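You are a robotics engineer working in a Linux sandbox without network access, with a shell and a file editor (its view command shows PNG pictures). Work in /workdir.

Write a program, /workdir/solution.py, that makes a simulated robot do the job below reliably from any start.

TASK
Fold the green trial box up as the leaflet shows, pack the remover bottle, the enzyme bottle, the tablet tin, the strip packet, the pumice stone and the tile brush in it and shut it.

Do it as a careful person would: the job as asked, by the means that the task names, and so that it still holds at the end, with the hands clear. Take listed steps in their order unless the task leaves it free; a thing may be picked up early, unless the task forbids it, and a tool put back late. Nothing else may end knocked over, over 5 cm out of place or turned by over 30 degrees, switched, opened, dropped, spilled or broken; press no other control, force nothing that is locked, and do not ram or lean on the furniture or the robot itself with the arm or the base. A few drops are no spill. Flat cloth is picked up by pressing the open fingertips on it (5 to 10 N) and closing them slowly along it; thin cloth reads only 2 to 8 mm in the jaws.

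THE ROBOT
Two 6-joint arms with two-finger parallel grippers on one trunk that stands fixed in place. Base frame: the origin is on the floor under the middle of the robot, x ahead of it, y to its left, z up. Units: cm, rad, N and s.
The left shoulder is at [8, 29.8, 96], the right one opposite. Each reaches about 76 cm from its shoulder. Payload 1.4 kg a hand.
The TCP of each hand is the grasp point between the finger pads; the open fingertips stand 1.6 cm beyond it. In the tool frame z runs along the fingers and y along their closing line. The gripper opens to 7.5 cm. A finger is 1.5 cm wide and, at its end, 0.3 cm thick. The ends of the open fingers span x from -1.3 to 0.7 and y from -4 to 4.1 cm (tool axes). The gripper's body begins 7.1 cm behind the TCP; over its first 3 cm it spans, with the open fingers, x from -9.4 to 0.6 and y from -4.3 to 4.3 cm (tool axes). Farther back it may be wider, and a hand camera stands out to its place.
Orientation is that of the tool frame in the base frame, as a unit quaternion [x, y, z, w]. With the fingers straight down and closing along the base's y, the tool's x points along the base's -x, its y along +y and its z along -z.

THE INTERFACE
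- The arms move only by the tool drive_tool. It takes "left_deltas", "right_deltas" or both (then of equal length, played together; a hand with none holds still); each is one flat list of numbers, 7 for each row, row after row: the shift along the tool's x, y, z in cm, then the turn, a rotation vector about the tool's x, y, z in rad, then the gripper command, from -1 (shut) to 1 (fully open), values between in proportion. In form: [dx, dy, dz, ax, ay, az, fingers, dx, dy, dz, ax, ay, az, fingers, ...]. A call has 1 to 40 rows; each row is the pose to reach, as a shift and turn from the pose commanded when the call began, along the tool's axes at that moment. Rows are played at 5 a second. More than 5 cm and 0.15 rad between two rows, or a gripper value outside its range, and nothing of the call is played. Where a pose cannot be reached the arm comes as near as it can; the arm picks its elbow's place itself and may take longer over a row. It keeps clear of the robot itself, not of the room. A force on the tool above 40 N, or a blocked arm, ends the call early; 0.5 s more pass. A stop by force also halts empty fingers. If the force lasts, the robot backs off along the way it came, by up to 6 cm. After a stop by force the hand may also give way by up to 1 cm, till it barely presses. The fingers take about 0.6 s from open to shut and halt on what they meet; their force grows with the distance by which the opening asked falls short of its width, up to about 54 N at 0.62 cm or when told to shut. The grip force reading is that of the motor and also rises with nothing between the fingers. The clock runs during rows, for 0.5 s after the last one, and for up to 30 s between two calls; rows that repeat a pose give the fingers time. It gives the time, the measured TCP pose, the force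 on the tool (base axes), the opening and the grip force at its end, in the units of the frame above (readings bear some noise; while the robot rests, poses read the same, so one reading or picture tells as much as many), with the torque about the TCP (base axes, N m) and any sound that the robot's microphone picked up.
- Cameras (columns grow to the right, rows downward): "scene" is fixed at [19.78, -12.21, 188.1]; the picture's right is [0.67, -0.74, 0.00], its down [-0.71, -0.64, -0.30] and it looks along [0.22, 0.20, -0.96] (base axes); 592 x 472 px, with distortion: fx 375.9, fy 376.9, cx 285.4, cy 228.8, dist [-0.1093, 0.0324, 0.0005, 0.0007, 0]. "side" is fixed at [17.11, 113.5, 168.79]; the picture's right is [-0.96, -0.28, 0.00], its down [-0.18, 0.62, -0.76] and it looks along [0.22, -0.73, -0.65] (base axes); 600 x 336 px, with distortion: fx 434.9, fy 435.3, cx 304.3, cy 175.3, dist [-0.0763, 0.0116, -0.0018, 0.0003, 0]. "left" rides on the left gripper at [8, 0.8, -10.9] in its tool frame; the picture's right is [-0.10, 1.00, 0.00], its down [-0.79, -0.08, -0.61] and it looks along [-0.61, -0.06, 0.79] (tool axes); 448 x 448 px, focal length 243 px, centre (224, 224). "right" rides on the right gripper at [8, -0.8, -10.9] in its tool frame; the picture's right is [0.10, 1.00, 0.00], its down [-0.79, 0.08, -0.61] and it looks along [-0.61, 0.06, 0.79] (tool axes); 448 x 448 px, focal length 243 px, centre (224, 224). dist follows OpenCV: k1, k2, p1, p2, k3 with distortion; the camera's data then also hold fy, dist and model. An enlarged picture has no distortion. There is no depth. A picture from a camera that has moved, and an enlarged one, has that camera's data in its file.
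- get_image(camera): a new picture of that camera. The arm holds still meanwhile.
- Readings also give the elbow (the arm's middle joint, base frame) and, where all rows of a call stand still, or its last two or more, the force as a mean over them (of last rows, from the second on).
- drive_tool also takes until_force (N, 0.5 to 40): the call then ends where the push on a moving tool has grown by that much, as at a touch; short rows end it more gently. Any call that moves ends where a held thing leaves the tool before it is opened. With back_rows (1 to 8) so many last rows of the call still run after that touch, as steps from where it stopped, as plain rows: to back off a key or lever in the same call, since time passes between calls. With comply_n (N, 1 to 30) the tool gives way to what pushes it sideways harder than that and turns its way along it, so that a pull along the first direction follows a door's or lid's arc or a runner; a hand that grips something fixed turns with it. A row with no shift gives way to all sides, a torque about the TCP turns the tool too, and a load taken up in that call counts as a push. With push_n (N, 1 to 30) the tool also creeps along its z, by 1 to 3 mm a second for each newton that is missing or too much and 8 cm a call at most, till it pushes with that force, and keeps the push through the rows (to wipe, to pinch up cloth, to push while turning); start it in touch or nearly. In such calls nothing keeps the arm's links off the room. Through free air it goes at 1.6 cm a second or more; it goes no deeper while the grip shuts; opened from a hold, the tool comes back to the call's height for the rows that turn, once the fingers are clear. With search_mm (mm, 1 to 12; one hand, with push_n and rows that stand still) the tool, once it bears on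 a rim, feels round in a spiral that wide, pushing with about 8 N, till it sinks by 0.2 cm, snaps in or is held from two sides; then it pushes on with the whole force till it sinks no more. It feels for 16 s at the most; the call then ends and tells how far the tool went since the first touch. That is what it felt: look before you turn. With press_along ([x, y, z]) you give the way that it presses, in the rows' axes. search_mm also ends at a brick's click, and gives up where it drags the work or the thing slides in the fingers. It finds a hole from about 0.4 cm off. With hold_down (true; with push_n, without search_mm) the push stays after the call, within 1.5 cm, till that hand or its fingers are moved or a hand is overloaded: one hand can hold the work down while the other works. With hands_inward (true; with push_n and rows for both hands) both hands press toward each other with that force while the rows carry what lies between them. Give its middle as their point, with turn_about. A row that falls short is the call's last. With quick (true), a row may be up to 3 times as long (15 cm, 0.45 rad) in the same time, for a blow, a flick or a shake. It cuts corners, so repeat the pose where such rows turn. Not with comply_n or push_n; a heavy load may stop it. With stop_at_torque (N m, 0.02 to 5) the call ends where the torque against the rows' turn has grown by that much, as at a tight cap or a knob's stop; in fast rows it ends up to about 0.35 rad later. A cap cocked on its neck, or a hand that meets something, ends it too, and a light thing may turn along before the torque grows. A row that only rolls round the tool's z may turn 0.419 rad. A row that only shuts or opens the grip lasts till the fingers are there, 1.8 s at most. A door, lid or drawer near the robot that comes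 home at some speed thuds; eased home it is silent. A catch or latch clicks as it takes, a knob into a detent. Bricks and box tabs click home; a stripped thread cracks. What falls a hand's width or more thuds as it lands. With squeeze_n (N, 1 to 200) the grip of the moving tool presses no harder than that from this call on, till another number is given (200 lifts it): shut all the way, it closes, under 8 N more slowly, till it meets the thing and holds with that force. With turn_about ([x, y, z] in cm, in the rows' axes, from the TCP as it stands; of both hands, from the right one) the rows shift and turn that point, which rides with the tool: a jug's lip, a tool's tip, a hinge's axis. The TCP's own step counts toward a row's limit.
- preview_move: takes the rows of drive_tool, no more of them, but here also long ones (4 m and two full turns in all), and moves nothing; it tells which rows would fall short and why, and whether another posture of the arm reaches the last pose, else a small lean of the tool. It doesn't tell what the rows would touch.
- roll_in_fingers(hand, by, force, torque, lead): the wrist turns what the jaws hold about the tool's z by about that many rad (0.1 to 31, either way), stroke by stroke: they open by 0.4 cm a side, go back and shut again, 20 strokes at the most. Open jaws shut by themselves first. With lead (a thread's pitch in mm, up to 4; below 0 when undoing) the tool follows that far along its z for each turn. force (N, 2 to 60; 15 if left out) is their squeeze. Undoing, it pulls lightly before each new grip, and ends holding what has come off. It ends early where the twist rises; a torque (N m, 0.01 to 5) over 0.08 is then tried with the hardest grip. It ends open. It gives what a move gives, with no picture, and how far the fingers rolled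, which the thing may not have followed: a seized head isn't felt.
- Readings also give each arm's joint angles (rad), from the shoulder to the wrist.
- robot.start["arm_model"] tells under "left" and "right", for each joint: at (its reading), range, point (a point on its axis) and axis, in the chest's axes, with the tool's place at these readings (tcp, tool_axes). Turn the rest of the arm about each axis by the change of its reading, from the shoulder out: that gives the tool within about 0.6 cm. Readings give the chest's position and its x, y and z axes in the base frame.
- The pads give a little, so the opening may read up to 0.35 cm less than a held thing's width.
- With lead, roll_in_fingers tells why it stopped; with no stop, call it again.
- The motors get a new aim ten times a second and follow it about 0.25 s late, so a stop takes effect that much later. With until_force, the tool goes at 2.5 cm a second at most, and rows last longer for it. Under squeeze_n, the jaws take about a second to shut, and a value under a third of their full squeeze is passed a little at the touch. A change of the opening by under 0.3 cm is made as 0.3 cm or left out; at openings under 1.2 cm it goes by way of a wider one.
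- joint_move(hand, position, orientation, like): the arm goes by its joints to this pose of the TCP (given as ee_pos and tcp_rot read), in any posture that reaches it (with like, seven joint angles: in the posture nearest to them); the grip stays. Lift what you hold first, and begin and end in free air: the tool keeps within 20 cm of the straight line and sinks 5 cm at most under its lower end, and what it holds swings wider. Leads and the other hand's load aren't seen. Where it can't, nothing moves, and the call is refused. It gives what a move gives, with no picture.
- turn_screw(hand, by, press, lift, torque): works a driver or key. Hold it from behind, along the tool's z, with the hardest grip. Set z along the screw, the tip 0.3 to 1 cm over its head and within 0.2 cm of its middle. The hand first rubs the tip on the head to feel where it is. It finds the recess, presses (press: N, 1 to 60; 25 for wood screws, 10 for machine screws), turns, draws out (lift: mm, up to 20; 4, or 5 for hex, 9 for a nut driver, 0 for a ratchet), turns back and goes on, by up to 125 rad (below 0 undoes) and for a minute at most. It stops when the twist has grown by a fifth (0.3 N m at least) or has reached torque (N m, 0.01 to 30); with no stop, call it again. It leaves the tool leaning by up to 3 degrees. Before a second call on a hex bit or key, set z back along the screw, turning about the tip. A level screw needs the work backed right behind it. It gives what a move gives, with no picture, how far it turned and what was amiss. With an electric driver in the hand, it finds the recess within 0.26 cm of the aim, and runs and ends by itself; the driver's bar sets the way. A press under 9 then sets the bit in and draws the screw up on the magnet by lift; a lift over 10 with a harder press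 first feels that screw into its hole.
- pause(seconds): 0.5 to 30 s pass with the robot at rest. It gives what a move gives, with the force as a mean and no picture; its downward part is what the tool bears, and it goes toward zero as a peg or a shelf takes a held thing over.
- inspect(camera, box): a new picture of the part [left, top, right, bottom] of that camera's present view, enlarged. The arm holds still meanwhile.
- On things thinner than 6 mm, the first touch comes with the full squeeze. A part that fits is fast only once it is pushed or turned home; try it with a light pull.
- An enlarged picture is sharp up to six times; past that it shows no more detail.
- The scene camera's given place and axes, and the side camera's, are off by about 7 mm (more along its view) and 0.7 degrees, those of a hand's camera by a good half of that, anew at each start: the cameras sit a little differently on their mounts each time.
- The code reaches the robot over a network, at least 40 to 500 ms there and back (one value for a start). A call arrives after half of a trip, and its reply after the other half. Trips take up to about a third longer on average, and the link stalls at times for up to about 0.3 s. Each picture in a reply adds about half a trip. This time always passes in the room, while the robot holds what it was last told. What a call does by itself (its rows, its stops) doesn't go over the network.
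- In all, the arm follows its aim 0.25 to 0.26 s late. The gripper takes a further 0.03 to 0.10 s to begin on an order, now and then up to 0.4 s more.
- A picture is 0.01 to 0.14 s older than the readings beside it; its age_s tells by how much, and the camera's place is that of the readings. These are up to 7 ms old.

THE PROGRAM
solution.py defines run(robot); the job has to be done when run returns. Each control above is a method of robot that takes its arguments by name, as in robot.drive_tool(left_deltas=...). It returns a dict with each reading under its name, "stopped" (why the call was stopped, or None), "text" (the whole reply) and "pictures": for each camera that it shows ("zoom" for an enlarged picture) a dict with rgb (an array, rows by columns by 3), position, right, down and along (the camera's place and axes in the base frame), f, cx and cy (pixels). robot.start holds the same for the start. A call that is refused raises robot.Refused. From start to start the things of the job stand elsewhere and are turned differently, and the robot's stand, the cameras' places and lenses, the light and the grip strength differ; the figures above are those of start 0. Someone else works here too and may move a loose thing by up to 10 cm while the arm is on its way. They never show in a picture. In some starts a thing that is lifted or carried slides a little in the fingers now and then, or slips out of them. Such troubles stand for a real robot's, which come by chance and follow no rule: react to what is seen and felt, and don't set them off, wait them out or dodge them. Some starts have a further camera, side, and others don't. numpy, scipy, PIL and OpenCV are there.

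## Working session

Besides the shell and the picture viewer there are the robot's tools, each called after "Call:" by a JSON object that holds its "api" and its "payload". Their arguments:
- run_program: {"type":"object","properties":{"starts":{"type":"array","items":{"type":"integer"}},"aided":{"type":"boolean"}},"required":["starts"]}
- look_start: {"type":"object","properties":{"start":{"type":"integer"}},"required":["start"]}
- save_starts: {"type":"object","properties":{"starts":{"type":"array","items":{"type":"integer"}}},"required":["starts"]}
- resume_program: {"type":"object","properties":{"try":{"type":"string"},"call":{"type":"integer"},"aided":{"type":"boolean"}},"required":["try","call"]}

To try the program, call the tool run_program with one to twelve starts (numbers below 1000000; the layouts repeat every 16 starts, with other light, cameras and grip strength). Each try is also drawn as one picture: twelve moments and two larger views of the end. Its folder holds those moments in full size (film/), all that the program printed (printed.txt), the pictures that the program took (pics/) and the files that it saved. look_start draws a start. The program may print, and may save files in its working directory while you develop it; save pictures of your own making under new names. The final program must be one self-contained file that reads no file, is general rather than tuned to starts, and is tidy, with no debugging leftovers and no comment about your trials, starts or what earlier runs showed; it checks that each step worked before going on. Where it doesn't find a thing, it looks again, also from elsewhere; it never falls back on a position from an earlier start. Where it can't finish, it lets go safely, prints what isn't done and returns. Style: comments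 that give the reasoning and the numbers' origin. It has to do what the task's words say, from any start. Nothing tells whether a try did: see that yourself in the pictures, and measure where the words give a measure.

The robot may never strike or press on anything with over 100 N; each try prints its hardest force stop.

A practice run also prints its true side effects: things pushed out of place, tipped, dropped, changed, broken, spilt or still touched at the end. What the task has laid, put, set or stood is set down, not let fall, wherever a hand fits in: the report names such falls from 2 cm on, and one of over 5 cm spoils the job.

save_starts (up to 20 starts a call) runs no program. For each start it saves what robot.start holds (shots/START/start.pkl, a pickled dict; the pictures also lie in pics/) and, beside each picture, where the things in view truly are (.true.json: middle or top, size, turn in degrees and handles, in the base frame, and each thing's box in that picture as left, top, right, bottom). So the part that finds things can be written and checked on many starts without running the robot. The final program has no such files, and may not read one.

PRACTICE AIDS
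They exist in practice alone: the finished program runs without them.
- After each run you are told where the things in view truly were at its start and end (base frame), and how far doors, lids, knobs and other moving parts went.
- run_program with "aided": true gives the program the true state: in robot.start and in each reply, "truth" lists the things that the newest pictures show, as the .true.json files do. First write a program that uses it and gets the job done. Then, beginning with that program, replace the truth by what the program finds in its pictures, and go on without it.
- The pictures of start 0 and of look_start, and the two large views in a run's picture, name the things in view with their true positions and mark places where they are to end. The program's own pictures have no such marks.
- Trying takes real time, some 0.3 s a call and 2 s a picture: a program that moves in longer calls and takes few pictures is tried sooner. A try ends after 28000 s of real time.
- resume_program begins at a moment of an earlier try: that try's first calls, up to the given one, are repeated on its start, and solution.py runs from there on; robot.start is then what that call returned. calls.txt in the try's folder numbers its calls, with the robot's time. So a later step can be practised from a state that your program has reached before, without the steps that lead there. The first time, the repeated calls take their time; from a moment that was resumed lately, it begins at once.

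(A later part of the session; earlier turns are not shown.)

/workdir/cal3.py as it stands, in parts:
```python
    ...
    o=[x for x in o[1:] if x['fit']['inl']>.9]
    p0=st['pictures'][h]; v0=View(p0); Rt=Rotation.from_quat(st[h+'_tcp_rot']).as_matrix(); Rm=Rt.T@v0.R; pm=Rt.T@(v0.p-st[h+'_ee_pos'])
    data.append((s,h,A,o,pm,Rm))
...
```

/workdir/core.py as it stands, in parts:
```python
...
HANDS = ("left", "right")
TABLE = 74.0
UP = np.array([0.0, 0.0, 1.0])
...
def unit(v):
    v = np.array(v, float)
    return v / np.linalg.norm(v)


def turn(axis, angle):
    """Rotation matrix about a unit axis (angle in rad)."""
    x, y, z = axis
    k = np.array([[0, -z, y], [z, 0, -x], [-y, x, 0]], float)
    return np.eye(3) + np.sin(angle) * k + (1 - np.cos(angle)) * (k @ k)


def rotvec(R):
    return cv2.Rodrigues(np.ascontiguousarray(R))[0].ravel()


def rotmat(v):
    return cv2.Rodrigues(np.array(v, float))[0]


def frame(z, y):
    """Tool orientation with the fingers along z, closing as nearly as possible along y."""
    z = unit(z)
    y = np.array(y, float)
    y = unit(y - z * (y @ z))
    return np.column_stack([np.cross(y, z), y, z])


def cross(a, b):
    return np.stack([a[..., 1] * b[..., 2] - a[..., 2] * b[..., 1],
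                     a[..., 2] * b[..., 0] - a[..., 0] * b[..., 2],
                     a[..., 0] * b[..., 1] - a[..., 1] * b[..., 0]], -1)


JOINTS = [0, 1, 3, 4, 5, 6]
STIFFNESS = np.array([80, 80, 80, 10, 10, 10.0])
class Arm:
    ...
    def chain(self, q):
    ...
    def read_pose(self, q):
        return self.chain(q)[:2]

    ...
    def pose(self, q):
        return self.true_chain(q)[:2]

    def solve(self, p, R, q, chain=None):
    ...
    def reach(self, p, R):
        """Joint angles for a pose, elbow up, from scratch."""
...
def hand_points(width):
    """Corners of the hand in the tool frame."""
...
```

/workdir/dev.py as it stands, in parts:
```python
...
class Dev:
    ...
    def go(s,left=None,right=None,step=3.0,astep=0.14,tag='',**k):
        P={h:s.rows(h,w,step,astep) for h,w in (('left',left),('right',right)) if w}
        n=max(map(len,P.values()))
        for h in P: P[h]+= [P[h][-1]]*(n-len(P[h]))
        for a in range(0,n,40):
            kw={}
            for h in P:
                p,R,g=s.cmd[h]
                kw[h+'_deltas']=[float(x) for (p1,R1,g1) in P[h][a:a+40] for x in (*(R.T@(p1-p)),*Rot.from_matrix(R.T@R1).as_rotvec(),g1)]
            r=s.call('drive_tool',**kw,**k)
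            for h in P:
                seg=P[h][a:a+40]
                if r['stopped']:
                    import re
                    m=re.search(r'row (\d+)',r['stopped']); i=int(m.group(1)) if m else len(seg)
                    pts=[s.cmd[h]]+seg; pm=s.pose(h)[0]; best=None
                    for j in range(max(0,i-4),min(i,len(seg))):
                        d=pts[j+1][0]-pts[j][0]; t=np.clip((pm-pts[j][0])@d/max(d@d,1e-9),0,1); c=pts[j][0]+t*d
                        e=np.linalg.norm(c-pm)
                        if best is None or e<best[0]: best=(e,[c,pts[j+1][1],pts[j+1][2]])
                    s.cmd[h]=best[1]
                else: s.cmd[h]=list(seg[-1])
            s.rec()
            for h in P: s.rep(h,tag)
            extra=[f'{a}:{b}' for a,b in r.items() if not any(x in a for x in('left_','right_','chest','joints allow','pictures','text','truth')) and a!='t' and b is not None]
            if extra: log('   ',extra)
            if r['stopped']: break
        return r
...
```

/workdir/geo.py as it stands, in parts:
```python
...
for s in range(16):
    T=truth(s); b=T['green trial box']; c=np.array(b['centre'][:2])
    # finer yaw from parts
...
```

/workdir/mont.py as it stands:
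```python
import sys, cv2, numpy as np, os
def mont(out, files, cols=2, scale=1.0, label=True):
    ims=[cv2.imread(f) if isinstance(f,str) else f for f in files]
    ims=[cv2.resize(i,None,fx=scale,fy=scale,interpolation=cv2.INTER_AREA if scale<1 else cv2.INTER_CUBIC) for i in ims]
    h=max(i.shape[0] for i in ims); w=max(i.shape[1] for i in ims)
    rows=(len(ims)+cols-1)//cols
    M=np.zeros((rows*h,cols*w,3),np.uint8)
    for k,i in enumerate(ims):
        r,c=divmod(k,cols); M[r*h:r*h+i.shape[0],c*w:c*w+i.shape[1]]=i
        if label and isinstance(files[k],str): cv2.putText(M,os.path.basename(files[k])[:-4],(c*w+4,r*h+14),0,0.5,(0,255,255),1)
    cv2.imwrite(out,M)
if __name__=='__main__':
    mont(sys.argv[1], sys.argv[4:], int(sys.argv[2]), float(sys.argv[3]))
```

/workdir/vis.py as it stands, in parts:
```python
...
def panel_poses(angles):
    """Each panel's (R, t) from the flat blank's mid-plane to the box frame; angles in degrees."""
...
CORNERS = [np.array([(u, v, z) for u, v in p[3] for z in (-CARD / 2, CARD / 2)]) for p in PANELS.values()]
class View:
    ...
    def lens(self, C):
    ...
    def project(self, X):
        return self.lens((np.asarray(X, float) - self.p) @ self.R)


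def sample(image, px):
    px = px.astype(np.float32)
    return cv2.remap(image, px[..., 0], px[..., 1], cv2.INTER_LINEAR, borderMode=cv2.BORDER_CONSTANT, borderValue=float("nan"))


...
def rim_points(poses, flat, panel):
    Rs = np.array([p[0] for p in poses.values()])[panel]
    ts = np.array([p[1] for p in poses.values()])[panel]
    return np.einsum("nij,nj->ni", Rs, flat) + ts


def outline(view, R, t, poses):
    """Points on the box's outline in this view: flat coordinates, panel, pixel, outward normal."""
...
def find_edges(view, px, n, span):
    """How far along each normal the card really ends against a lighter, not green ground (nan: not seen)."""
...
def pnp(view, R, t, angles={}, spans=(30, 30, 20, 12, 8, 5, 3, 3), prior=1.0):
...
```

View /workdir/v/a.png

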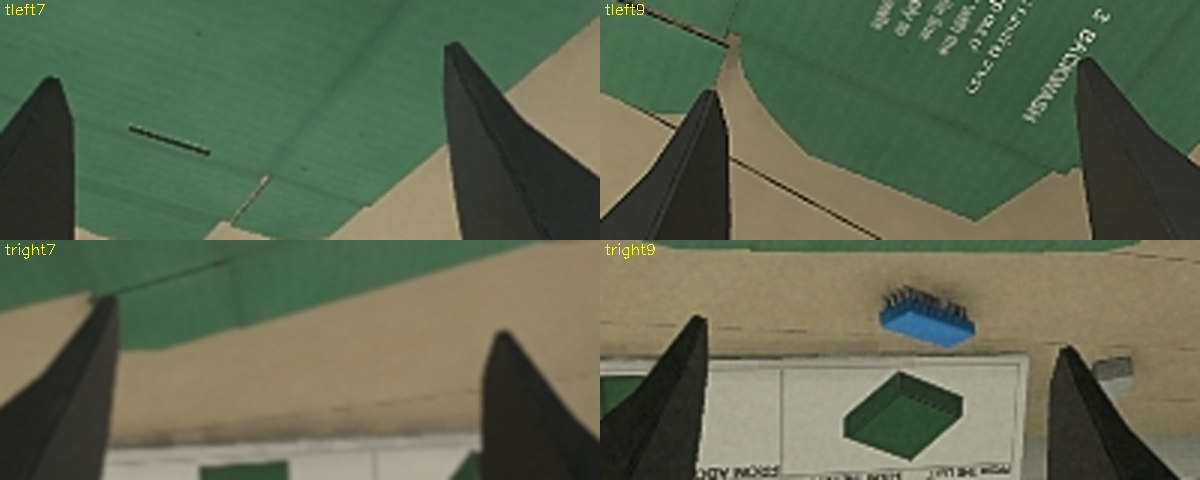

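```bash
cd /workdir; cat > rig.py <<'E'
from vis import *
from scipy.optimize import least_squares
import re


class Trouble(Exception):
    """A step could not be done."""


class Hand(Arm):
    def __init__(self, name, start):
        super().__init__(start["arm_model"][name], np.array(start["chest position"]))
        self.name = name
        self.side = 1 if name == "left" else -1
        self.lag_middle = np.array([0, -5, -2, -1, 0, 0]) / 1000
        self.lag_half = np.array([6.5, 25, 16, 14, 13, 13]) / 1000
        self.backlash = np.array([3, 1, 0.5, 1, 2, 1.5]) / 1000
        self.lag_seen = [[] for _ in range(6)]
        self.way = np.zeros(6)
        self.q = np.array(start[name + "_joint angles"])[JOINTS]
        self.goal, self.sent = self.q.copy(), self.q.copy()
        self.grip, self.force = 1.0, np.zeros(3)
        self.width = start[name + "_width"]
        self.set_error(np.zeros(18))
        view = View(start["pictures"][name])
        R = Rotation.from_quat(start[name + "_tcp_rot"]).as_matrix()
        self.mount = R.T @ (view.p - start[name + "_ee_pos"]), R.T @ view.R
        self.shots = []

    def set_error(self, x):
        self.error = np.array(x)
        self.base_turn, self.camera_turn = rotmat(x[6:9]), rotmat(x[15:18])

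    def true_chain(self, q):
        p, R, points, axes = self.chain(q + self.error[:6])
        B, o = self.base_turn, self.points[0]
        shift = o - B @ o + self.error[9:12]
        return B @ p + shift, B @ R, points @ B.T + shift, axes @ B.T

    def now(self):
        return self.pose(self.q - self.way * self.backlash)

    def aim(self):
        return self.pose(self.goal)

    def camera(self, q):
        p, R = self.pose(q)
        return p + R @ (self.mount[0] + self.error[12:15]), R @ self.mount[1] @ self.camera_turn

    def note_lag(self, travelled):
        lag = self.sent - self.q
        for j in np.flatnonzero((np.abs(travelled) > 0.04) & (travelled * self.way > 0) & (np.abs(lag) < 0.06)):
            self.lag_seen[j] = self.lag_seen[j][-30:] + [(self.way[j], lag[j])]
            ahead = np.median([l for w, l in self.lag_seen[j] if w > 0] + [self.lag_middle[j] + self.lag_half[j]])
            back = np.median([l for w, l in self.lag_seen[j] if w < 0] + [self.lag_middle[j] - self.lag_half[j]])
            self.lag_middle[j], self.lag_half[j] = (ahead + back) / 2, (ahead - back) / 2


class To:
    """A waypoint: TCP position and orientation, opening (cm) and the force (N) that the tool is to exert."""

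    def __init__(self, p=None, R=None, width=None, force=None, rows=1):
        self.p, self.R, self.width, self.force, self.rows = p, R, width, force, rows


class Rig:
    def __init__(self, robot):
        self.robot = robot
        self.hands = {h: Hand(h, robot.start) for h in HANDS}
        self.left, self.right = self.hands["left"], self.hands["right"]
        self.reading = robot.start
        self.fixed = {c: View(p) for c, p in robot.start["pictures"].items() if c not in HANDS}

    def read(self, reply):
        self.reading = reply
        for h, hand in self.hands.items():
            hand.q = np.array(reply[h + "_joint angles"])[JOINTS]
            hand.width = reply[h + "_width"]
            hand.felt = np.array(reply.get(h + "_mean force", reply[h + "_wrist_force"]))

    def play(self, paths, rest=0, **options):
        """paths: hand -> rows of (joint angles, grip, force)."""
        count = max(map(len, paths.values())) + rest
        rows = {}
        for hand, path in paths.items():
            last, way, out = hand.goal, hand.way, []
            for q, grip, force in path + [path[-1]] * (count - len(path)):
                way = np.clip(way + (q - last) / 0.002, -1, 1)
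                sent = q + hand.lag_middle + way * (hand.lag_half + hand.backlash)
                if force.any():
                    p, R, points, axes = hand.true_chain(q)
                    sent = sent + cross(axes, p + 1.6 * R[:, 2] - points) @ force / 100 / STIFFNESS
                out.append((np.clip(sent, hand.limits[:, 0] + 0.005, hand.limits[:, 1] - 0.005), grip, q, way, force))
                last = q
            rows[hand] = [(hand.sent, hand.grip, hand.goal, hand.way, hand.force)] + out
        fine = {hand: [] for hand in rows}
        for k in range(count):
            parts = 1
            for hand, r in rows.items():
                (p0, R0), (p1, R1) = hand.read_pose(r[k][0]), hand.read_pose(r[k + 1][0])
                parts = max(parts, int(max(np.linalg.norm(p1 - p0) / 4.7, np.linalg.norm(rotvec(R0.T @ R1)) / 0.14)) + 1)
            for hand, r in rows.items():
                fine[hand] += [tuple(a + (b - a) * i / parts for a, b in zip(r[k], r[k + 1])) for i in range(1, parts + 1)]
        for first in range(0, len(fine[hand]), 40):
            deltas = {}
            for hand, r in fine.items():
                p0, R0 = hand.read_pose(hand.sent)
                flat = []
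                for row in r[first:first + 40]:
                    p, R = hand.read_pose(row[0])
                    flat += [*(R0.T @ (p - p0)), *rotvec(R0.T @ R), np.clip(row[1], -1, 1)]
                deltas[hand.name + "_deltas"] = [float(x) for x in flat]
            reply = self.robot.drive_tool(**deltas, **options)
            self.read(reply)
            short = [f"{k}: {v}" for k, v in reply.items() if "out of reach" in k]
            for hand, r in fine.items():
                hand.sent, hand.grip, hand.goal, hand.way, hand.force = r[first:first + 40][-1]
            if reply["stopped"] or short:
                log("STOP", reply["stopped"], short)
                for hand in fine:
                    if reply["stopped"]:
                        hand.sent, hand.goal, hand.force = hand.q.copy(), hand.q.copy(), np.zeros(3)
                return False
        return True

    def path(self, hand, waypoints, speed):
        (p, R), q, grip, force, rows = hand.aim(), hand.goal, hand.grip, hand.force, []
        for w in waypoints:
            p1, R1 = p if w.p is None else np.array(w.p, float), R if w.R is None else w.R
            grip1 = grip if w.width is None else w.width / 3.75 - 1
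            force1 = force if w.force is None else np.array(w.force, float)
            spin = rotvec(R.T @ R1)
            n = max(w.rows, int(np.ceil(max(np.linalg.norm(p1 - p), 12 * np.linalg.norm(spin)) / (speed / 5) - 1e-6)))
            for t in np.arange(1, n + 1) / n:
                q, miss = hand.solve(p + t * (p1 - p), R @ rotmat(t * spin), q)
                if miss > 0.3:
                    log("MISS", hand.name, round(miss, 2), q)
                rows.append((q, grip + t * (grip1 - grip), force + t * (force1 - force)))
            p, R, grip, force = p1, R1, grip1, force1
        return rows

    def move(self, ways, speed=8.0, rest=2, **options):
        """Straight lines through the waypoints of one or both hands; speed in cm/s."""
        done = self.play({hand: self.path(hand, w, speed) for hand, w in ways.items()}, rest, **options)
        for hand in ways:
            p, R = hand.now()
            log("  ", hand.name, "at", p, "err", p - hand.aim()[0], np.degrees(rotvec(R @ hand.aim()[1].T)).round(1), "F", hand.felt.round(1), "w", hand.width)
        return done

    def swing(self, goals, width=None):
        """Move in joint space through free air."""
        paths, before = {}, {hand: hand.goal for hand in goals}
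        n = max(int(np.max(np.abs(q - hand.goal) / [.07, .07, .08, .11, .11, .12])) + 2 for hand, q in goals.items())
        for hand, q in goals.items():
            grip = hand.grip if width is None else width / 3.75 - 1
            paths[hand] = [(hand.goal + t * (q - hand.goal), grip, np.zeros(3)) for t in np.arange(1, n + 1) / n]
        done = self.play(paths, rest=3)
        if done:
            for hand in goals:
                hand.note_lag(hand.goal - before[hand])
        return done

    def settle(self, hand):
        goal, hand.goal = hand.goal, hand.q - hand.way * hand.backlash
        self.play({hand: [(goal, hand.grip, hand.force)]}, rest=2)

    def look(self, camera, box=None):
        reply = self.robot.get_image(camera=camera) if box is None else self.robot.inspect(camera=camera, box=[int(b) for b in box])
        view = View(next(iter(reply["pictures"].values())))
        if camera in HANDS:
            hand = self.hands[camera]
            view.q = hand.q - hand.way * hand.backlash
            view.p, view.R = hand.camera(view.q)
        else:
            view.p, view.R = self.fixed[camera].p, self.fixed[camera].R
        view.camera = camera
        return view

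    def zoom(self, camera, points, margin=6):
        whole = self.fixed[camera]
        px = whole.project(points)
        size = np.array(whole.rgb.shape[1::-1])
        return self.look(camera, [*np.clip(px.min(0) - margin, 0, size - 20), *np.clip(px.max(0) + margin, 20, size)])


class Box:
    def __init__(self, x, y, yaw):
        self.place(x, y, yaw)
        self.angles = {}

    def place(self, x, y, yaw):
        self.p, self.yaw, self.R = np.array([x, y, TABLE]), yaw, turn(UP, yaw)

    def at(self, u, v, z=0.0):
        return self.p + self.R @ np.array([u, v, z], float)

    def seen_from(self, view):
        return view.R.T @ self.R, view.R.T @ (self.p - view.p)

    def corners(self):
        return np.vstack([c @ R.T + t for c, (R, t) in zip(CORNERS, panel_poses(self.angles).values())]) @ self.R.T + self.p


def find_blank(view):
    """Best match of the flat blank's shape to the green on the table, in a plan of 0.5 cm cells."""
    x, y = np.meshgrid(np.arange(-30, 120, 0.5), np.arange(-80, 80, 0.5), indexing="ij")
    px = view.project(np.dstack([x, y, np.full(x.shape, TABLE)]))
    green, light = np.nan_to_num(sample(view.green, px)), np.nan_to_num(sample(view.light, px))
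    plan = np.where(green > 0.08, 1.0, np.where(green < -0.03, -1.0, 0.0)).astype(np.float32)
    best = None
    for yaw in np.radians(np.arange(-180, 180, 3)):
        shape = np.zeros((161, 161), np.uint8)
        for corners in CORNERS:
            cells = (corners @ turn(UP, yaw).T)[:, 1::-1] * 2 + 80
            cv2.fillConvexPoly(shape, cv2.convexHull(np.round(cells).astype(np.int32)), 1)
        rim = cv2.dilate(shape, np.ones((9, 9), np.uint8))
        score = cv2.matchTemplate(plan, (2.0 * shape - rim).astype(np.float32), cv2.TM_CCORR) / shape.sum()
        i, j = np.unravel_index(score.argmax(), score.shape)
        if best is None or score[i, j] > best[0]:
            best = score[i, j], x[i + 80, j + 80], y[i + 80, j + 80], yaw
    return best[0], Box(*best[1:])


def fit_box(box, views, free=(), spans=(12, 8, 5, 3, 3), pose=True):
    """Refine the box's place and the free fold angles on its outline in these views."""
    def unpack(x):
        return np.array([x[0], x[1], TABLE]), turn(UP, x[2]), {**box.angles, **dict(zip(free, np.degrees(x[3:])))}

    x = x0 = np.r_[box.p[:2], box.yaw, np.radians([box.angles.get(n, 0.0) for n in free])]
    prior = np.r_[np.array([0.3, 0.3, 30]) * (1 if pose else 1e6), [3.0] * len(free)]
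    for span in spans:
        p, R, angles = unpack(x)
        poses, found = panel_poses(angles), []
        for view in views:
            flat, panel, px, n = outline(view, view.R.T @ R, view.R.T @ (p - view.p), poses)
            if len(px):
                off = find_edges(view, px, n, span)
                ok = np.isfinite(off)
                found.append((view, flat[ok], panel[ok], px[ok] + off[ok, None] * n[ok], n[ok]))
        if sum(len(f[1]) for f in found) < 8:
            return None

        def miss(x):
            p, R, angles = unpack(x)
            poses = panel_poses(angles)
            return np.concatenate([((view.project(rim_points(poses, flat, panel) @ R.T + p) - goal) * n).sum(1)
                                   for view, flat, panel, goal, n in found])

        for _ in range(2):
            r = miss(x)
            J = np.stack([(miss(x + 1e-4 * e) - r) / 1e-4 for e in np.eye(len(x))], 1)
            w = 1 / (1 + (r / max(span / 4, 1)) ** 2)
            H = J.T @ (J * w[:, None]) + np.diag(prior)
            x = x - np.linalg.solve(H, J.T @ (w * r) + prior * (x - x0))
    box.angles = unpack(x)[2]
    box.place(*x[:3])
    return dict(n=len(r), good=int((np.abs(r) < 1.5).sum()), sd=np.sqrt(np.diag(np.linalg.inv(H))))


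ERROR_PRIOR = np.r_[[0.04] * 6, 0.008, 0.02, 0.008, 1.5, 0.6, 0.6, [0.4] * 3, [0.006] * 3]


def calibrate(hand):
    def miss(x):
        hand.set_error(x)
        out = [x / ERROR_PRIOR]
        for view, q, X, goal, n in hand.shots:
            p, R = hand.camera(q)
            out.append(((view.lens((X - p) @ R) - goal) * n).sum(1) * 3 / np.sqrt(len(X)))
        return np.concatenate(out)
    fit = least_squares(miss, hand.error, x_scale=ERROR_PRIOR, max_nfev=10)
    hand.set_error(fit.x)
    return np.sqrt((fit.fun[18:] ** 2).sum() / 9 / len(hand.shots))


def add_shot(hand, view, box):
    fit = pnp(view, *box.seen_from(view), box.angles, spans=(30, 30, 20, 12, 8, 5, 3, 3) if len(hand.shots) < 4 else (15, 12, 8, 5, 3, 3))
    if fit is None or fit["n"] < 35 or fit["inl"] < 0.9:
        log("shot refused", fit and (fit["n"], fit["inl"]))
        return False
    view.rgb = view.green = view.light = None
    hand.shots.append((view, view.q, fit["X"][::2] @ box.R.T + box.p, fit["goal"][::2], fit["nrm"][::2]))
    return True


PARK = np.array([-0.8, 0.1, 1.6, 1.3, 1.57, 0.0])


def clear_of_room(hand, q, box, floor):
    p, R = hand.pose(q)
    P = hand_points(7.5) @ R.T + p
    return P[:, 2].min() > TABLE + floor and P[:, 0].min() > 16 and P[:, 0].max() < box.p[0] + 17


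def survey(rig, hand, box, count=12):
    rng = np.random.default_rng(1)
    options = []
    for _ in range(400):
        p = box.at(rng.uniform(-14, 14), rng.uniform(-15, 15) + 6 * hand.side, rng.uniform(8, 18))
        a = rng.uniform(0, 2 * np.pi)
        R = frame([rng.uniform(-.4, .7), rng.uniform(-.7, .7), -1], [np.cos(a), np.sin(a), 0])
        eye, sight = p + R @ [8, 0, -10.9], R @ unit([-.3, 0, .95])
        if sight[2] > -0.5 or np.linalg.norm(eye + sight * (TABLE - eye[2]) / sight[2] - box.at(0, 5)) > 16:
            continue
        q, miss = hand.reach(p, R)
        if miss < 0.05 and clear_of_room(hand, q, box, 5):
            options.append(q)
        if len(options) == 50:
            break
    chosen = [min(options, key=lambda q: np.abs(q - [0.6, 0.4, 1.8, 0.8, 1.57, 0]).sum())]
    while len(chosen) < count:
        chosen.append(max(options, key=lambda q: min(np.linalg.norm((q - c) * [2, 2, 2, 1.5, 2, 0.7]) for c in chosen)))
    while chosen:
        q = chosen.pop(int(np.argmin([np.abs(c - hand.goal).max() for c in chosen])))
        if not all(clear_of_room(hand, hand.goal + t * (q - hand.goal), box, 4) for t in (.2, .4, .6, .8)):
            rig.swing({hand: (hand.goal + q) / 2 * [1, 0, 0, 0, 1, 1] + [0, .15, 1.7, 1.1, 0, 0]})
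        rig.swing({hand: q})
        log("q err", ((hand.q - hand.way * hand.backlash - q) * 1000).round())
        if add_shot(hand, rig.look(hand.name), box):
            rms = calibrate(hand)
    log(hand.name, "calibrated", len(hand.shots), round(rms, 2), hand.error)
    rig.swing({hand: np.r_[hand.goal[0], PARK[1:]]})
    rig.swing({hand: PARK})
E
cat > devh.py <<'E'
"""development harness: logging, truth, checkpoints"""
import numpy as np, pickle, sys, cv2, time
import core
np.set_printoptions(precision=2,suppress=True,linewidth=220)
LOG=open('log.txt','w')
def log(*a): print(*a,file=LOG,flush=True)
core.log=log
from rig import *
SH={'left side':'near','right side':'far','left back ear':'near back ear','right back ear':'far back ear','left front ear':'near front ear','right front ear':'far front ear',
    'front wall':'front','wall top':'top','inner wall':'inner','back wall':'back','lid':'lid','lid flap':'flap','left lid wing':'near wing','right lid wing':'far wing'}
class Proxy:
    def __init__(s,robot,n=0,truth=None):
        s.r=robot; s.n=n; s.start=robot.start; s.Refused=robot.Refused; s.truth=truth or {}; s.note(robot.start)
    def note(s,r):
        for t in r.get('truth',[]) or []:
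            n=t['name'].replace('green trial box ',''); s.truth[SH.get(n,n)]=dict(t,seen=s.n)
    def __getattr__(s,name):
        def f(**k):
            s.n+=1; r=getattr(s.r,name)(**k); s.note(r)
            x=[f'{a}:{b}' for a,b in r.items() if not any(w in a for w in('left_','right_','chest','joints allow','pictures','text','truth','taken','times','stop','out of reach')) and a!='t' and b is not None]
            if x: log('   #',s.n,x)
            return r
        return f
    def state(s):
        b=s.truth.get('green trial box')
        if not b: return ''
        return f"[{s.n}] TRUE "+' '.join(f"{n}={t['now']:.0f}" for n,t in sorted(s.truth.items()) if 'now' in t and abs(t['now'])>=1)+f" box {b['centre']} {b['yaw']} tilt {b['tilt']}"
def save(name,rig,*more):
    P=rig.robot; rig.robot=None; r=rig.reading; rig.reading={k:v for k,v in r.items() if k!='pictures'}
    pickle.dump((P.n,P.truth,rig,more),open(f'ck_{name}.pkl','wb')); rig.robot=P; log('CHECKPOINT',name,P.n)
def load(robot,run,name):
    n,truth,rig,more=pickle.load(open(f'/workdir/runs/{run}/ck_{name}.pkl','rb')); rig.robot=Proxy(robot,n,truth)
    return (rig,*more)
def keep(view,name,box=None,rig=None):
    im=view.rgb[:,:,::-1].copy(); im=np.clip(im*(110/np.median(im)),0,255).astype(np.uint8)
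    pickle.dump((view,box,rig.robot.truth if rig else None,{h:(H.q,H.width) for h,H in rig.hands.items()} if rig else None),open(name+'.pkl','wb'))
    if box is not None:
        for x in outline(view,*box.seen_from(view),panel_poses(box.angles))[2]: cv2.circle(im,tuple(np.round(x).astype(int)),1,(0,0,255),-1)
    cv2.imwrite(name+'.png',im)
def shot(rig,name,c,half=14,cams=('scene','side'),box=None):
    for cam in cams:
        if cam in HANDS: v=rig.look(cam)
        else: v=rig.zoom(cam,np.array(c)+half*np.array([[1,0,0],[-1,0,0],[0,1,0],[0,-1,0],[0,0,.5]]),0)
        keep(v,f'{name}_{cam}',box,rig)
    log(name,rig.robot.state())
E
cat > solution.py <<'E'
import sys; sys.path.insert(0,'/workdir')
from devh import *
def run(robot):
    rig=Rig(Proxy(robot))
    rig.swing({h:PARK for h in rig.hands.values()})
    v=rig.look('scene'); sc,box=find_blank(v); log(sc,box.p,np.degrees(box.yaw))
    log(fit_box(box,[v]),box.p,np.degrees(box.yaw))
    for cam in rig.fixed:
        v=rig.zoom(cam,box.corners(),10)
        if cam=='scene': log(fit_box(box,[v]),box.p,np.degrees(box.yaw))
        f=pnp(v,*box.seen_from(v)); F=rig.fixed[cam]; R=box.R@f['R'].T; p=box.p-R@f['t']; log(cam,f['n'],f['rms'],p-F.p,np.degrees(rotvec(R@F.R.T))); F.R,F.p=R,p
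    for h in rig.hands.values(): survey(rig,h,box)
    log(rig.robot.state())
    save('cal',rig,box)
E
```

```text
(no output)
```

Call:
{"api": "run_program", "payload": {"starts": [10], "aided": true}}

```text
start 10: the program ran to its end; ended at 119 s after 56 calls; force stops 0; side effects: none; picture: runs/009_start10/film.png
truly, at the start (base frame, cm): green trial box middle [35.3, -3.2, 74.1], turned -3.0 degrees; remover bottle middle [20.6, -25.1, 75.1], turned 98.0 degrees; green trial box inside top [35.3, -3.0, 74.3], turned -3.0 degrees; enzyme bottle middle [29.5, -32.4, 75.1], turned 48.0 degrees; tablet tin middle [58.4, -28.1, 75.1], turned 80.0 degrees; strip packet middle [35.9, 50.6, 75.0], turned 174.0 degrees; pumice stone middle [30.2, 43.3, 75.1], turned 57.0 degrees; tile brush middle [49.2, 33.8, 75.1], turned 117.0 degrees; green trial box front wall middle [34.6, -15.0, 74.1], turned to -0.0 degrees (shut 90.0, open 0.0); green trial box wall top middle [34.4, -18.0, 74.1], turned to -0.0 degrees (shut 90.0, open 0.0); green trial box left front ear middle [21.8, -14.1, 74.1], turned to -0.0 degrees (shut 90.0, open 0.0); green trial box inner wall middle [34.3, -20.9, 74.1], turned to -0.0 degrees (shut 90.0, open 0.0); green trial box left side middle [22.5, -2.4, 74.1], turned to 0.0 degrees (shut 90.0, open 0.0); green trial box right front ear middle [47.4, -15.6, 74.1], turned to -0.0 degrees (shut 90.0, open 0.0); green trial box right side middle [48.1, -3.9, 74.1], turned to 0.0 degrees (shut 90.0, open 0.0); green trial box back wall middle [36.0, 8.6, 74.1], turned to -0.0 degrees (shut 90.0, open 0.0)
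truly, at the end (base frame, cm): green trial box middle [35.3, -3.2, 74.1], turned -3.0 degrees; remover bottle middle [20.6, -25.1, 75.1], turned 98.0 degrees; green trial box inside top [35.3, -3.0, 74.3], turned -3.0 degrees; enzyme bottle middle [29.5, -32.4, 75.1], turned 48.0 degrees; tablet tin middle [58.4, -28.1, 75.1], turned 80.0 degrees; strip packet middle [35.9, 50.6, 75.0], turned 174.0 degrees; pumice stone middle [30.2, 43.3, 75.1], turned 57.0 degrees; tile brush middle [49.2, 33.8, 75.1], turned 117.0 degrees; green trial box lid flap middle [37.3, 30.8, 74.1], turned to 0.0 degrees (shut 90.0, open 0.0); green trial box left lid wing middle [24.9, 21.0, 74.1], turned to 0.0 degrees (shut 90.0, open 0.0); green trial box inner wall middle [34.3, -20.9, 74.1], turned to -0.0 degrees (shut 90.0, open 0.0); green trial box lid middle [36.6, 19.9, 74.1], turned to 0.0 degrees (shut 90.0, open 0.0); green trial box wall top middle [34.4, -18.0, 74.1], turned to -0.0 degrees (shut 90.0, open 0.0)
truly, parts that move: green trial box front wall turns from 90 (shut) to 0 (open) degrees: -0 at the start, -0 to -0 on the way, -0 at the end; green trial box wall top turns from 90 (shut) to 0 (open) degrees: -0 at the start, -0 to -0 on the way, -0 at the end; green trial box left front ear turns from 90 (shut) to 0 (open) degrees: -0 at the start, -0 to -0 on the way, -0 at the end; green trial box inner wall turns from 90 (shut) to 0 (open) degrees: -0 at the start, -0 to -0 on the way, -0 at the end; green trial box left side turns from 90 (shut) to 0 (open) degrees: 0 at the start, 0 to 0 on the way, 0 at the end; green trial box right front ear turns from 90 (shut) to 0 (open) degrees: -0 at the start, -0 to -0 on the way, -0 at the end; green trial box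 right side turns from 90 (shut) to 0 (open) degrees: 0 at the start, 0 to 0 on the way, 0 at the end; green trial box back wall turns from 90 (shut) to 0 (open) degrees: -0 at the start, -0 to -0 on the way, -0 at the end
```

```bash
cd /workdir; R=$(ls -d runs/* | tail -1); cat $R/log.txt
```

```text
1.156485489818823 [36. -3. 74.] -3.0000000000000004
{'n': 224, 'good': 209, 'sd': array([0.03, 0.03, 0.  ])} [36.07 -3.04 74.  ] -3.341792666542683
{'n': 222, 'good': 101, 'sd': array([0.02, 0.02, 0.  ])} [35.87 -2.92 74.  ] -3.356592514425849
scene 223 0.298500801778782 [ 2.53 -0.06 -1.2 ] [ 0.05  1.24 -0.01]
side 132 0.2849742680572902 [ 1.53  0.06 -0.83] [-0.49  0.02  0.03]
q err [ -1. -19.   1.   6.   3.  -3.]
q err [ 5.  4.  3. -3. -2.  3.]
q err [4. 0. 0. 3. 3. 0.]
q err [ 4. -4. -4.  5.  7.  1.]
q err [ 4. 20. -3.  1.  6.  4.]
q err [ -0. -12.  15. -12.  -6.  -2.]
q err [-9. 17.  3. -5.  4. -2.]
q err [ 6.  7. -2.  3. -1.  4.]
q err [  2. -11.   2.  -3.  -3.  -3.]
q err [-4.  3.  0. -0.  1. -1.]
q err [-1.  3. -1. -0. -6.  1.]
q err [-2. -6.  3. -6. -5. -5.]
left calibrated 12 0.74 [ 0.01  0.02  0.01  0.03  0.01  0.03 -0.   -0.02 -0.    1.85  0.4  -0.34  0.79 -0.33 -0.64 -0.   -0.   -0.  ]
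q err [ 3.  6. -6.  3.  4.  2.]
shot refused (np.int64(156), np.float64(0.8974358974358975))
q err [-1. -6. -4. -2. -1.  4.]
q err [ 3.  2.  1. -3.  1. -1.]
q err [-3. -4.  6.  3. -7.  3.]
q err [-4. -4.  2. -7. -4. -1.]
q err [ 9.  3.  7.  2. -3.  7.]
q err [  1. -11.   5.  -2.   1.   0.]
q err [  0.   2. -24.   9.  -5.   3.]
q err [-2. 19. -3. 13. -3.  0.]
q err [ 7. 19. -3.  0.  4. -2.]
q err [-2.  5.  3.  0.  4. -1.]
q err [ 2. -4.  8. -3.  8.  3.]
shot refused (np.int64(76), np.float64(0.8947368421052632))
right calibrated 10 0.91 [-0.01  0.03  0.    0.01 -0.    0.01  0.01 -0.02 -0.    0.95  0.26 -0.52  0.1   0.06 -0.08 -0.01  0.    0.  ]
[56] TRUE  box [35.3, -3.2, 74.1] -3.0 tilt 0
CHECKPOINT cal 56
```

```bash
cd /workdir; cat >> rig.py <<'E'


def tip_corners(width, finger=None):
    return np.array([(x, s * (width / 2 + t), 1.6) for x in (-0.85, 0.65) for t in (0, 0.3)
                     for s in ((1, -1) if finger is None else (finger,))])


def lowest(R, width, finger=None):
    """The fingertip's corner that is nearest the table, in the tool frame."""
    C = tip_corners(width, finger)
    return C[np.argmin(C @ R[2])]


def travel(rig, hand, p, R, width=None):
    q, miss = hand.reach(p, R)
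    log("travel", hand.name, q, round(miss, 2))
    rig.swing({hand: q}, width)
E
cat > solution.py <<'E'
import sys; sys.path.insert(0,'/workdir')
from devh import *
def run(robot):
    rig,box=load(robot,'009_start10','cal'); L,Rh=rig.left,rig.right; B=box.R
    RH=B@frame([0.15,-0.45,-1],[1,0.3,0]); lo=lowest(RH,0)
    travel(rig,L,box.at(0,2,10)-RH@lo,RH,0)
    rig.move({L:[To(box.at(0,2,1)-RH@lo),To(box.at(0,2,0.25)-RH@lo,rows=4),To(force=[0,0,-8],rows=3)]})
    n=-B[:,0]; lean,slant=np.radians([20,20])
    z=turn(B[:,1],lean)@turn(B[:,0],slant)@-UP; y=turn(B[:,1],lean)@n; R=frame(z,y); log(z,y)
    lo=lowest(R,7.5,-1); v=-5
    P=lambda u,h: box.at(u,v,h)-R@lo
    travel(rig,Rh,P(17,10),R)
    rig.move({Rh:[To(P(16.6,1))]})
    rig.move({Rh:[To(P(16.6,0),rows=4),To(force=[0,0,-1.5],rows=2)]})
    shot(rig,'a',box.at(15,v),8,['right','side'],box)
    rig.move({Rh:[To(P(15.5,0),rows=5),To(force=n*3-UP*1.5,rows=3)]})
    shot(rig,'b',box.at(15,v),8,['right'],box)
    rig.move({Rh:[To(force=n*3,rows=3),To(P(15.4,1),rows=5)]})
    shot(rig,'c',box.at(15,v),8,['right','side'],box)
    rig.move({Rh:[To(P(14.5,2),force=n*0,rows=5)]})
    shot(rig,'d',box.at(15,v),8,['right'],box)
    for u in (12,10.5,9.5,8.5,12):
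        rig.move({Rh:[To(P(u,2))]},speed=4)
        shot(rig,f'e{u}',box.at(15,v),8,['right'],box)
E
```

```text
(no output)
```

Call:
{"api": "resume_program", "payload": {"try": "009_start10", "call": 56, "aided": true}}

```text
start 10: the program ran to its end; ended at 154 s after 24 calls; force stops 1, the hardest at 40 N; side effects: trial box is still touched; picture: runs/010_start10/film.png
truly, at the start (base frame, cm): green trial box middle [35.3, -3.2, 74.1], turned -3.0 degrees; remover bottle middle [20.6, -25.1, 75.1], turned 98.0 degrees; green trial box inside top [35.3, -3.0, 74.3], turned -3.0 degrees; enzyme bottle middle [29.5, -32.4, 75.1], turned 48.0 degrees; tablet tin middle [58.4, -28.1, 75.1], turned 80.0 degrees; strip packet middle [35.9, 50.6, 75.0], turned 174.0 degrees; pumice stone middle [30.2, 43.3, 75.1], turned 57.0 degrees; tile brush middle [49.2, 33.8, 75.1], turned 117.0 degrees; green trial box front wall middle [34.6, -15.0, 74.1], turned to -0.0 degrees (shut 90.0, open 0.0); green trial box wall top middle [34.4, -18.0, 74.1], turned to -0.0 degrees (shut 90.0, open 0.0); green trial box left front ear middle [21.8, -14.1, 74.1], turned to -0.0 degrees (shut 90.0, open 0.0); green trial box inner wall middle [34.3, -20.9, 74.1], turned to -0.0 degrees (shut 90.0, open 0.0); green trial box left side middle [22.5, -2.4, 74.1], turned to 0.0 degrees (shut 90.0, open 0.0); green trial box right front ear middle [47.4, -15.6, 74.1], turned to -0.0 degrees (shut 90.0, open 0.0); green trial box right side middle [48.1, -3.9, 74.1], turned to 0.0 degrees (shut 90.0, open 0.0); green trial box back wall middle [36.0, 8.6, 74.1], turned to -0.0 degrees (shut 90.0, open 0.0)
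truly, at the end (base frame, cm): green trial box middle [35.3, -3.2, 74.1], turned -3.0 degrees; remover bottle middle [20.6, -25.1, 75.1], turned 98.0 degrees; green trial box inside top [35.3, -3.0, 74.3], turned -3.0 degrees; enzyme bottle middle [29.5, -32.4, 75.1], turned 48.0 degrees; tablet tin middle [58.4, -28.1, 75.1], turned 80.0 degrees; strip packet middle [35.9, 50.6, 75.0], turned 174.0 degrees; pumice stone middle [30.2, 43.3, 75.1], turned 57.0 degrees; tile brush middle [49.2, 33.8, 75.1], turned 117.0 degrees; green trial box right side middle [48.1, -3.9, 74.1], turned to 0.0 degrees (shut 90.0, open 0.0); green trial box right front ear middle [47.3, -15.7, 74.2], turned to 0.0 degrees (shut 90.0, open 0.0); green trial box back wall middle [36.0, 8.6, 74.1], turned to 0.0 degrees (shut 90.0, open 0.0); green trial box front wall middle [34.6, -15.0, 74.1], turned to -0.0 degrees (shut 90.0, open 0.0); green trial box left side middle [22.5, -2.4, 74.2], turned to 0.0 degrees (shut 90.0, open 0.0); green trial box wall top middle [34.4, -18.0, 74.2], turned to -0.0 degrees (shut 90.0, open 0.0); green trial box left back ear middle [23.2, 9.3, 74.2], turned to 0.0 degrees (shut 90.0, open 0.0); green trial box right back ear middle [48.7, 7.8, 74.2], turned to 0.0 degrees (shut 90.0, open 0.0)
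truly, parts that move: green trial box front wall turns from 90 (shut) to 0 (open) degrees: -0 at the start, -0 to -0 on the way, -0 at the end; green trial box wall top turns from 90 (shut) to 0 (open) degrees: -0 at the start, -0 to -0 on the way, -0 at the end; green trial box left front ear turns from 90 (shut) to 0 (open) degrees: -0 at the start, -0 to -0 on the way, -0 at the end; green trial box inner wall turns from 90 (shut) to 0 (open) degrees: -0 at the start, -0 to -0 on the way, -0 at the end; green trial box left side turns from 90 (shut) to 0 (open) degrees: 0 at the start, 0 to 0 on the way, 0 at the end; green trial box right front ear turns from 90 (shut) to 0 (open) degrees: -0 at the start, -0 to -0 on the way, 0 at the end; green trial box right side turns from 90 (shut) to 0 (open) degrees: 0 at the start, 0 to 0 on the way, 0 at the end; green trial box back wall turns from 90 (shut) to 0 (open) degrees: -0 at the start, -0 to -0 on the way, 0 at the end
```

```bash
cd /workdir; cat > show.sh <<'E'
#!/bin/bash
# show.sh cols scale : log + montage of the pictures saved by the last run
cd /workdir; R=$(ls -d runs/* | tail -1); echo $R; cut -c1-260 $R/log.txt; rm -f v/a.png
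python3 mont.py v/a.png ${1:-4} ${2:-0.6} $(ls -tr $R/*.png | grep -v film.png) 2>&1 | tail -1
E
chmod +x show.sh; ./show.sh
```

```text
runs/010_start10
travel left [ 0.79  0.44  1.77  0.5   1.34 -0.53] 0.0
   left at [35.88 -0.54 75.57] err [-0.36  0.22 -0.41] [ 0.4  0.9 -0.1] F [ 0.6  0.2 10.4] w 0.0
[-0.3   0.36 -0.88] [-0.94  0.06  0.34]
travel right [ 0.38  1.35  0.08  1.5   1.11 -1.11] 3.15
MISS right 34.54 [ 0.38  2.02  0.07  1.5   1.1  -1.16]
MISS right 33.03 [ 0.38  2.02  0.07  1.5   1.09 -1.16]
MISS right 31.54 [ 0.38  2.02  0.07  1.5   1.09 -1.16]
MISS right 30.07 [ 0.38  2.02  0.07  1.5   1.09 -1.17]
MISS right 28.6 [ 0.38  2.02  0.07  1.5   1.09 -1.17]
MISS right 27.16 [ 0.38  2.02  0.07  1.5   1.09 -1.17]
MISS right 25.73 [ 0.38  2.02  0.07  1.5   1.09 -1.17]
STOP stopped in row 5 (right hand): the force on the tool passed its limit at 40 N (the readings are from after the stop); the commanded pose is now the measured one []
   right at [53.67 -5.38 82.68] err [-0.02  0.08  0.03] [-0.1 -0.1  0. ] F [0.4 1.  1.7] w 7.49
   right at [48.76 -8.91 76.02] err [-0.19 -0.28 -0.99] [-0.3  0.2  0.2] F [ 3.1  0.6 -0.6] w 7.5
a [63] TRUE  box [35.3, -3.2, 74.1] -3.0 tilt 0
   right at [47.33 -8.83 75.88] err [-0.52 -0.26 -1.13] [-0.6  1.1 -0.1] F [ 4.6  0.3 -0.9] w 7.5
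b [65] TRUE  box [35.3, -3.2, 74.1] -3.0 tilt 0
   right at [45.48 -9.11 77.15] err [-2.27 -0.55 -0.86] [-2.   5.2 -0.4] F [ 0.4 -0.3 -0.7] w 7.5
c [68] TRUE  box [35.3, -3.2, 74.1] -3.0 tilt 0
   right at [46.93 -8.56 78.39] err [ 0.08 -0.05 -0.62] [-0.1  0.2 -0.4] F [ 2.5  0.7 -0.4] w 7.5
d [70] TRUE  box [35.3, -3.2, 74.1] -3.0 tilt 0
   right at [44.84 -8.78 78.5 ] err [ 0.49 -0.41 -0.5 ] [-0.7 -0.5 -0.4] F [ 2.5  0.2 -0.2] w 7.5
e12 [72] TRUE  box [35.3, -3.2, 74.1] -3.0 tilt 0
   right at [44.51 -8.94 78.75] err [ 1.65 -0.66 -0.25] [-0.5 -2.8 -1.1] F [ 4.4 -1.   0.6] w 7.49
e10.5 [74] TRUE  box [35.3, -3.2, 74.1] -3.0 tilt 0
   right at [44.47 -8.98 78.96] err [ 2.61 -0.76 -0.04] [-0.4 -4.8 -2. ] F [ 6.5 -1.8  0.4] w 7.46
e9.5 [76] TRUE  box [35.3, -3.2, 74.1] -3.0 tilt 0
   right at [44.03 -9.17 79.25] err [ 3.17 -1.01  0.24] [-0.6 -6.  -2.4] F [ 6.6 -3.6  1.6] w 7.46
e8.5 [78] TRUE  box [35.3, -3.2, 74.1] -3.0 tilt 0
   right at [44.94 -8.62 79.45] err [ 0.59 -0.26  0.44] [-1.  -1.9  0.1] F [-2.4 -0.2  0.2] w 7.5
e12 [80] TRUE  box [35.3, -3.2, 74.1] -3.0 tilt 0
```

View /workdir/v/a.png

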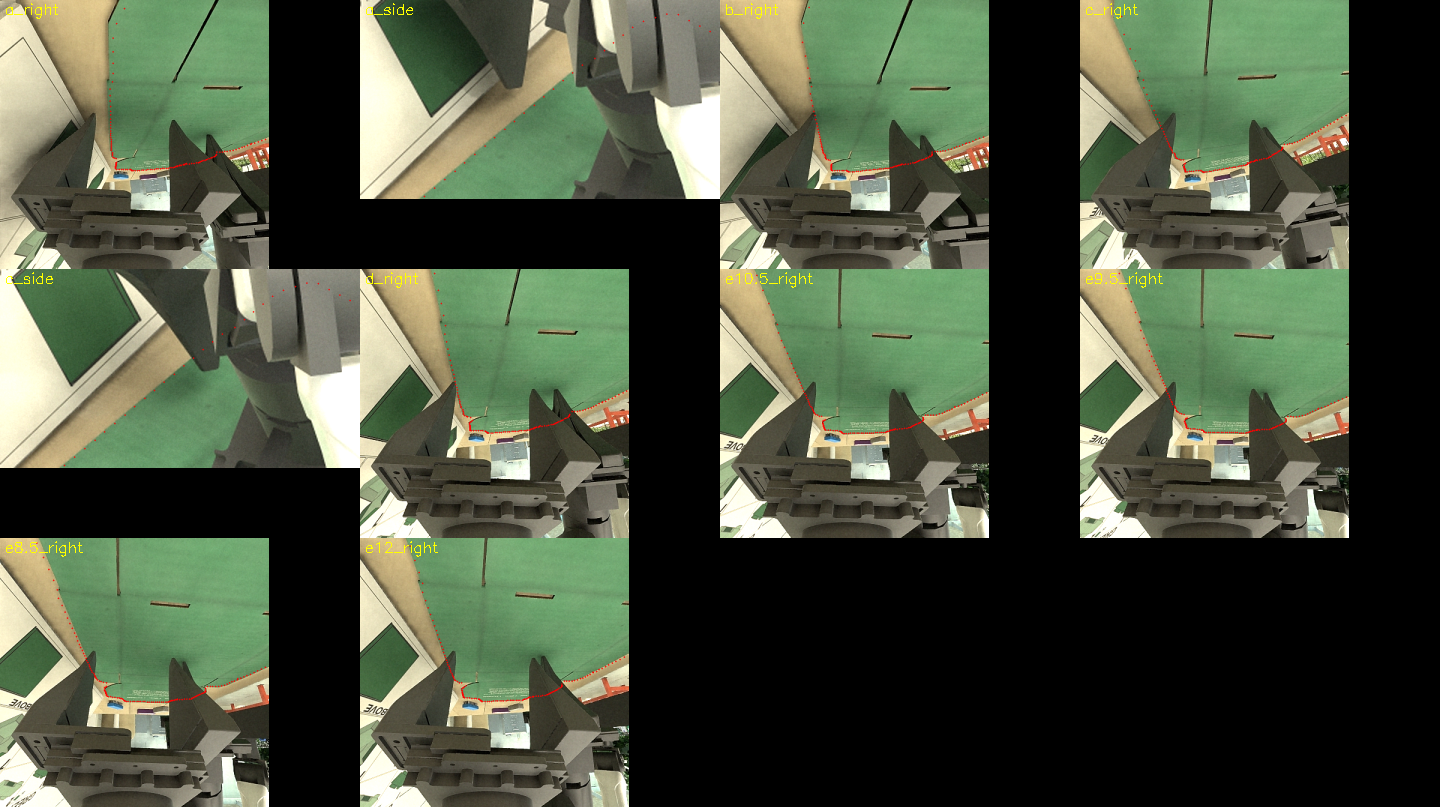

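```bash
cd /workdir; cat > an.py <<'E'
import pickle,sys
from rig import *
np.set_printoptions(precision=2,suppress=True,linewidth=220)
n,truth,rig,(box,)=pickle.load(open('runs/009_start10/ck_cal.pkl','rb')); H=rig.right
def tips(light,guess):
    out=[]
    for g in guess:
        x0,y0=int(g[0])-28,int(g[1])-28; w=cv2.resize(light[y0:y0+70,x0:x0+57],None,fx=4,fy=4,interpolation=cv2.INTER_CUBIC)
        lo,hi=np.percentile(w,8),np.median(w[:40]); m=(w<(lo+hi)/2).astype(np.uint8)
        k,lab=cv2.connectedComponents(cv2.morphologyEx(m,cv2.MORPH_OPEN,np.ones((7,7),np.uint8)))
        l=np.bincount(lab[-1][lab[-1]>0],minlength=2).argmax(); ys,xs=np.nonzero(lab==l)
        if not len(ys): out.append([np.nan]*2); continue
        t=ys<ys.min()+6; out.append([x0+(xs[t].mean()+.5)/4-.5,y0+(ys.min())/4-.5])
    return np.array(out)
T=np.array([[.6,-3.9,1.6],[.6,3.9,1.6]])
for nm in 'abcd':
    v,b,tr,qs=pickle.load(open(f'runs/010_start10/{nm}_right.pkl','rb'))
    f=pnp(v,*box.seen_from(v)); Rc=box.R@f['R'].T; pc=box.p-Rc@f['t']
    p,R=H.pose(v.q); g=v.project(T@R.T+p); t=tips(v.light,g)
    tipc=(T@R.T+p-v.p)@v.R
    print(nm,v.q,f['n'],'dcam',pc-v.p,np.degrees(rotvec(Rc@v.R.T)),'tip box',(tipc[0]@Rc.T+pc-box.p)@box.R,(T[0]@R.T+p-box.p)@box.R,'px',(t-g).ravel())
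D=[]
for s in range(16):
    st=pickle.load(open(f'shots/{s}/start.pkl','rb'))
    for h in HANDS:
        v=View(st['pictures'][h]); R=Rotation.from_quat(st[h+'_tcp_rot']).as_matrix(); g=v.project(T@R.T+st[h+'_ee_pos']); D.append((tips(v.light,g)-g).ravel())
D=np.array(D); print(np.nanmedian(D,0),np.nanstd(D,0)); print(np.nanmedian(D[::2],0),np.nanmedian(D[1::2],0))
E
python3 an.py
```

```text
a [ 0.36  0.97  1.26  0.83  1.05 -1.16] 95 dcam [-0.23  0.19  0.36] [-0.44 -0.   -0.1 ] tip box [16.6  -4.66  0.05] [16.81 -4.77 -0.21] px [-28.23 -17.3    1.33   3.26]
b [ 0.38  0.93  1.34  0.79  1.05 -1.14] 97 dcam [-0.05  0.19  0.36] [-0.44 -0.51 -0.15] tip box [15.39 -4.68 -0.13] [15.35 -4.8  -0.41] px [ 9.09 -5.05  1.15  3.26]
c [ 0.38  0.91  1.34  0.89  1.05 -1.13] 100 dcam [-0.22  0.33  0.29] [-0.61  0.08  0.09] tip box [13.09 -5.06  0.77] [13.36 -5.28  0.61] px [-23.49  -6.8    1.3    3.26]
d [ 0.38  0.86  1.38  0.81  1.05 -1.13] 98 dcam [-0.25 -0.05  0.35] [-0.4  -0.1   0.01] tip box [14.74 -4.67  2.42] [14.97 -4.56  2.16] px [-1.87  2.2   1.15  3.01]
[-3.65  1.14 -0.77  2.25] [9.75 5.33 4.6  3.9 ]
[-1.37  2.98 -0.77  3.07] [-4.24  0.35 -0.73  1.15]
```

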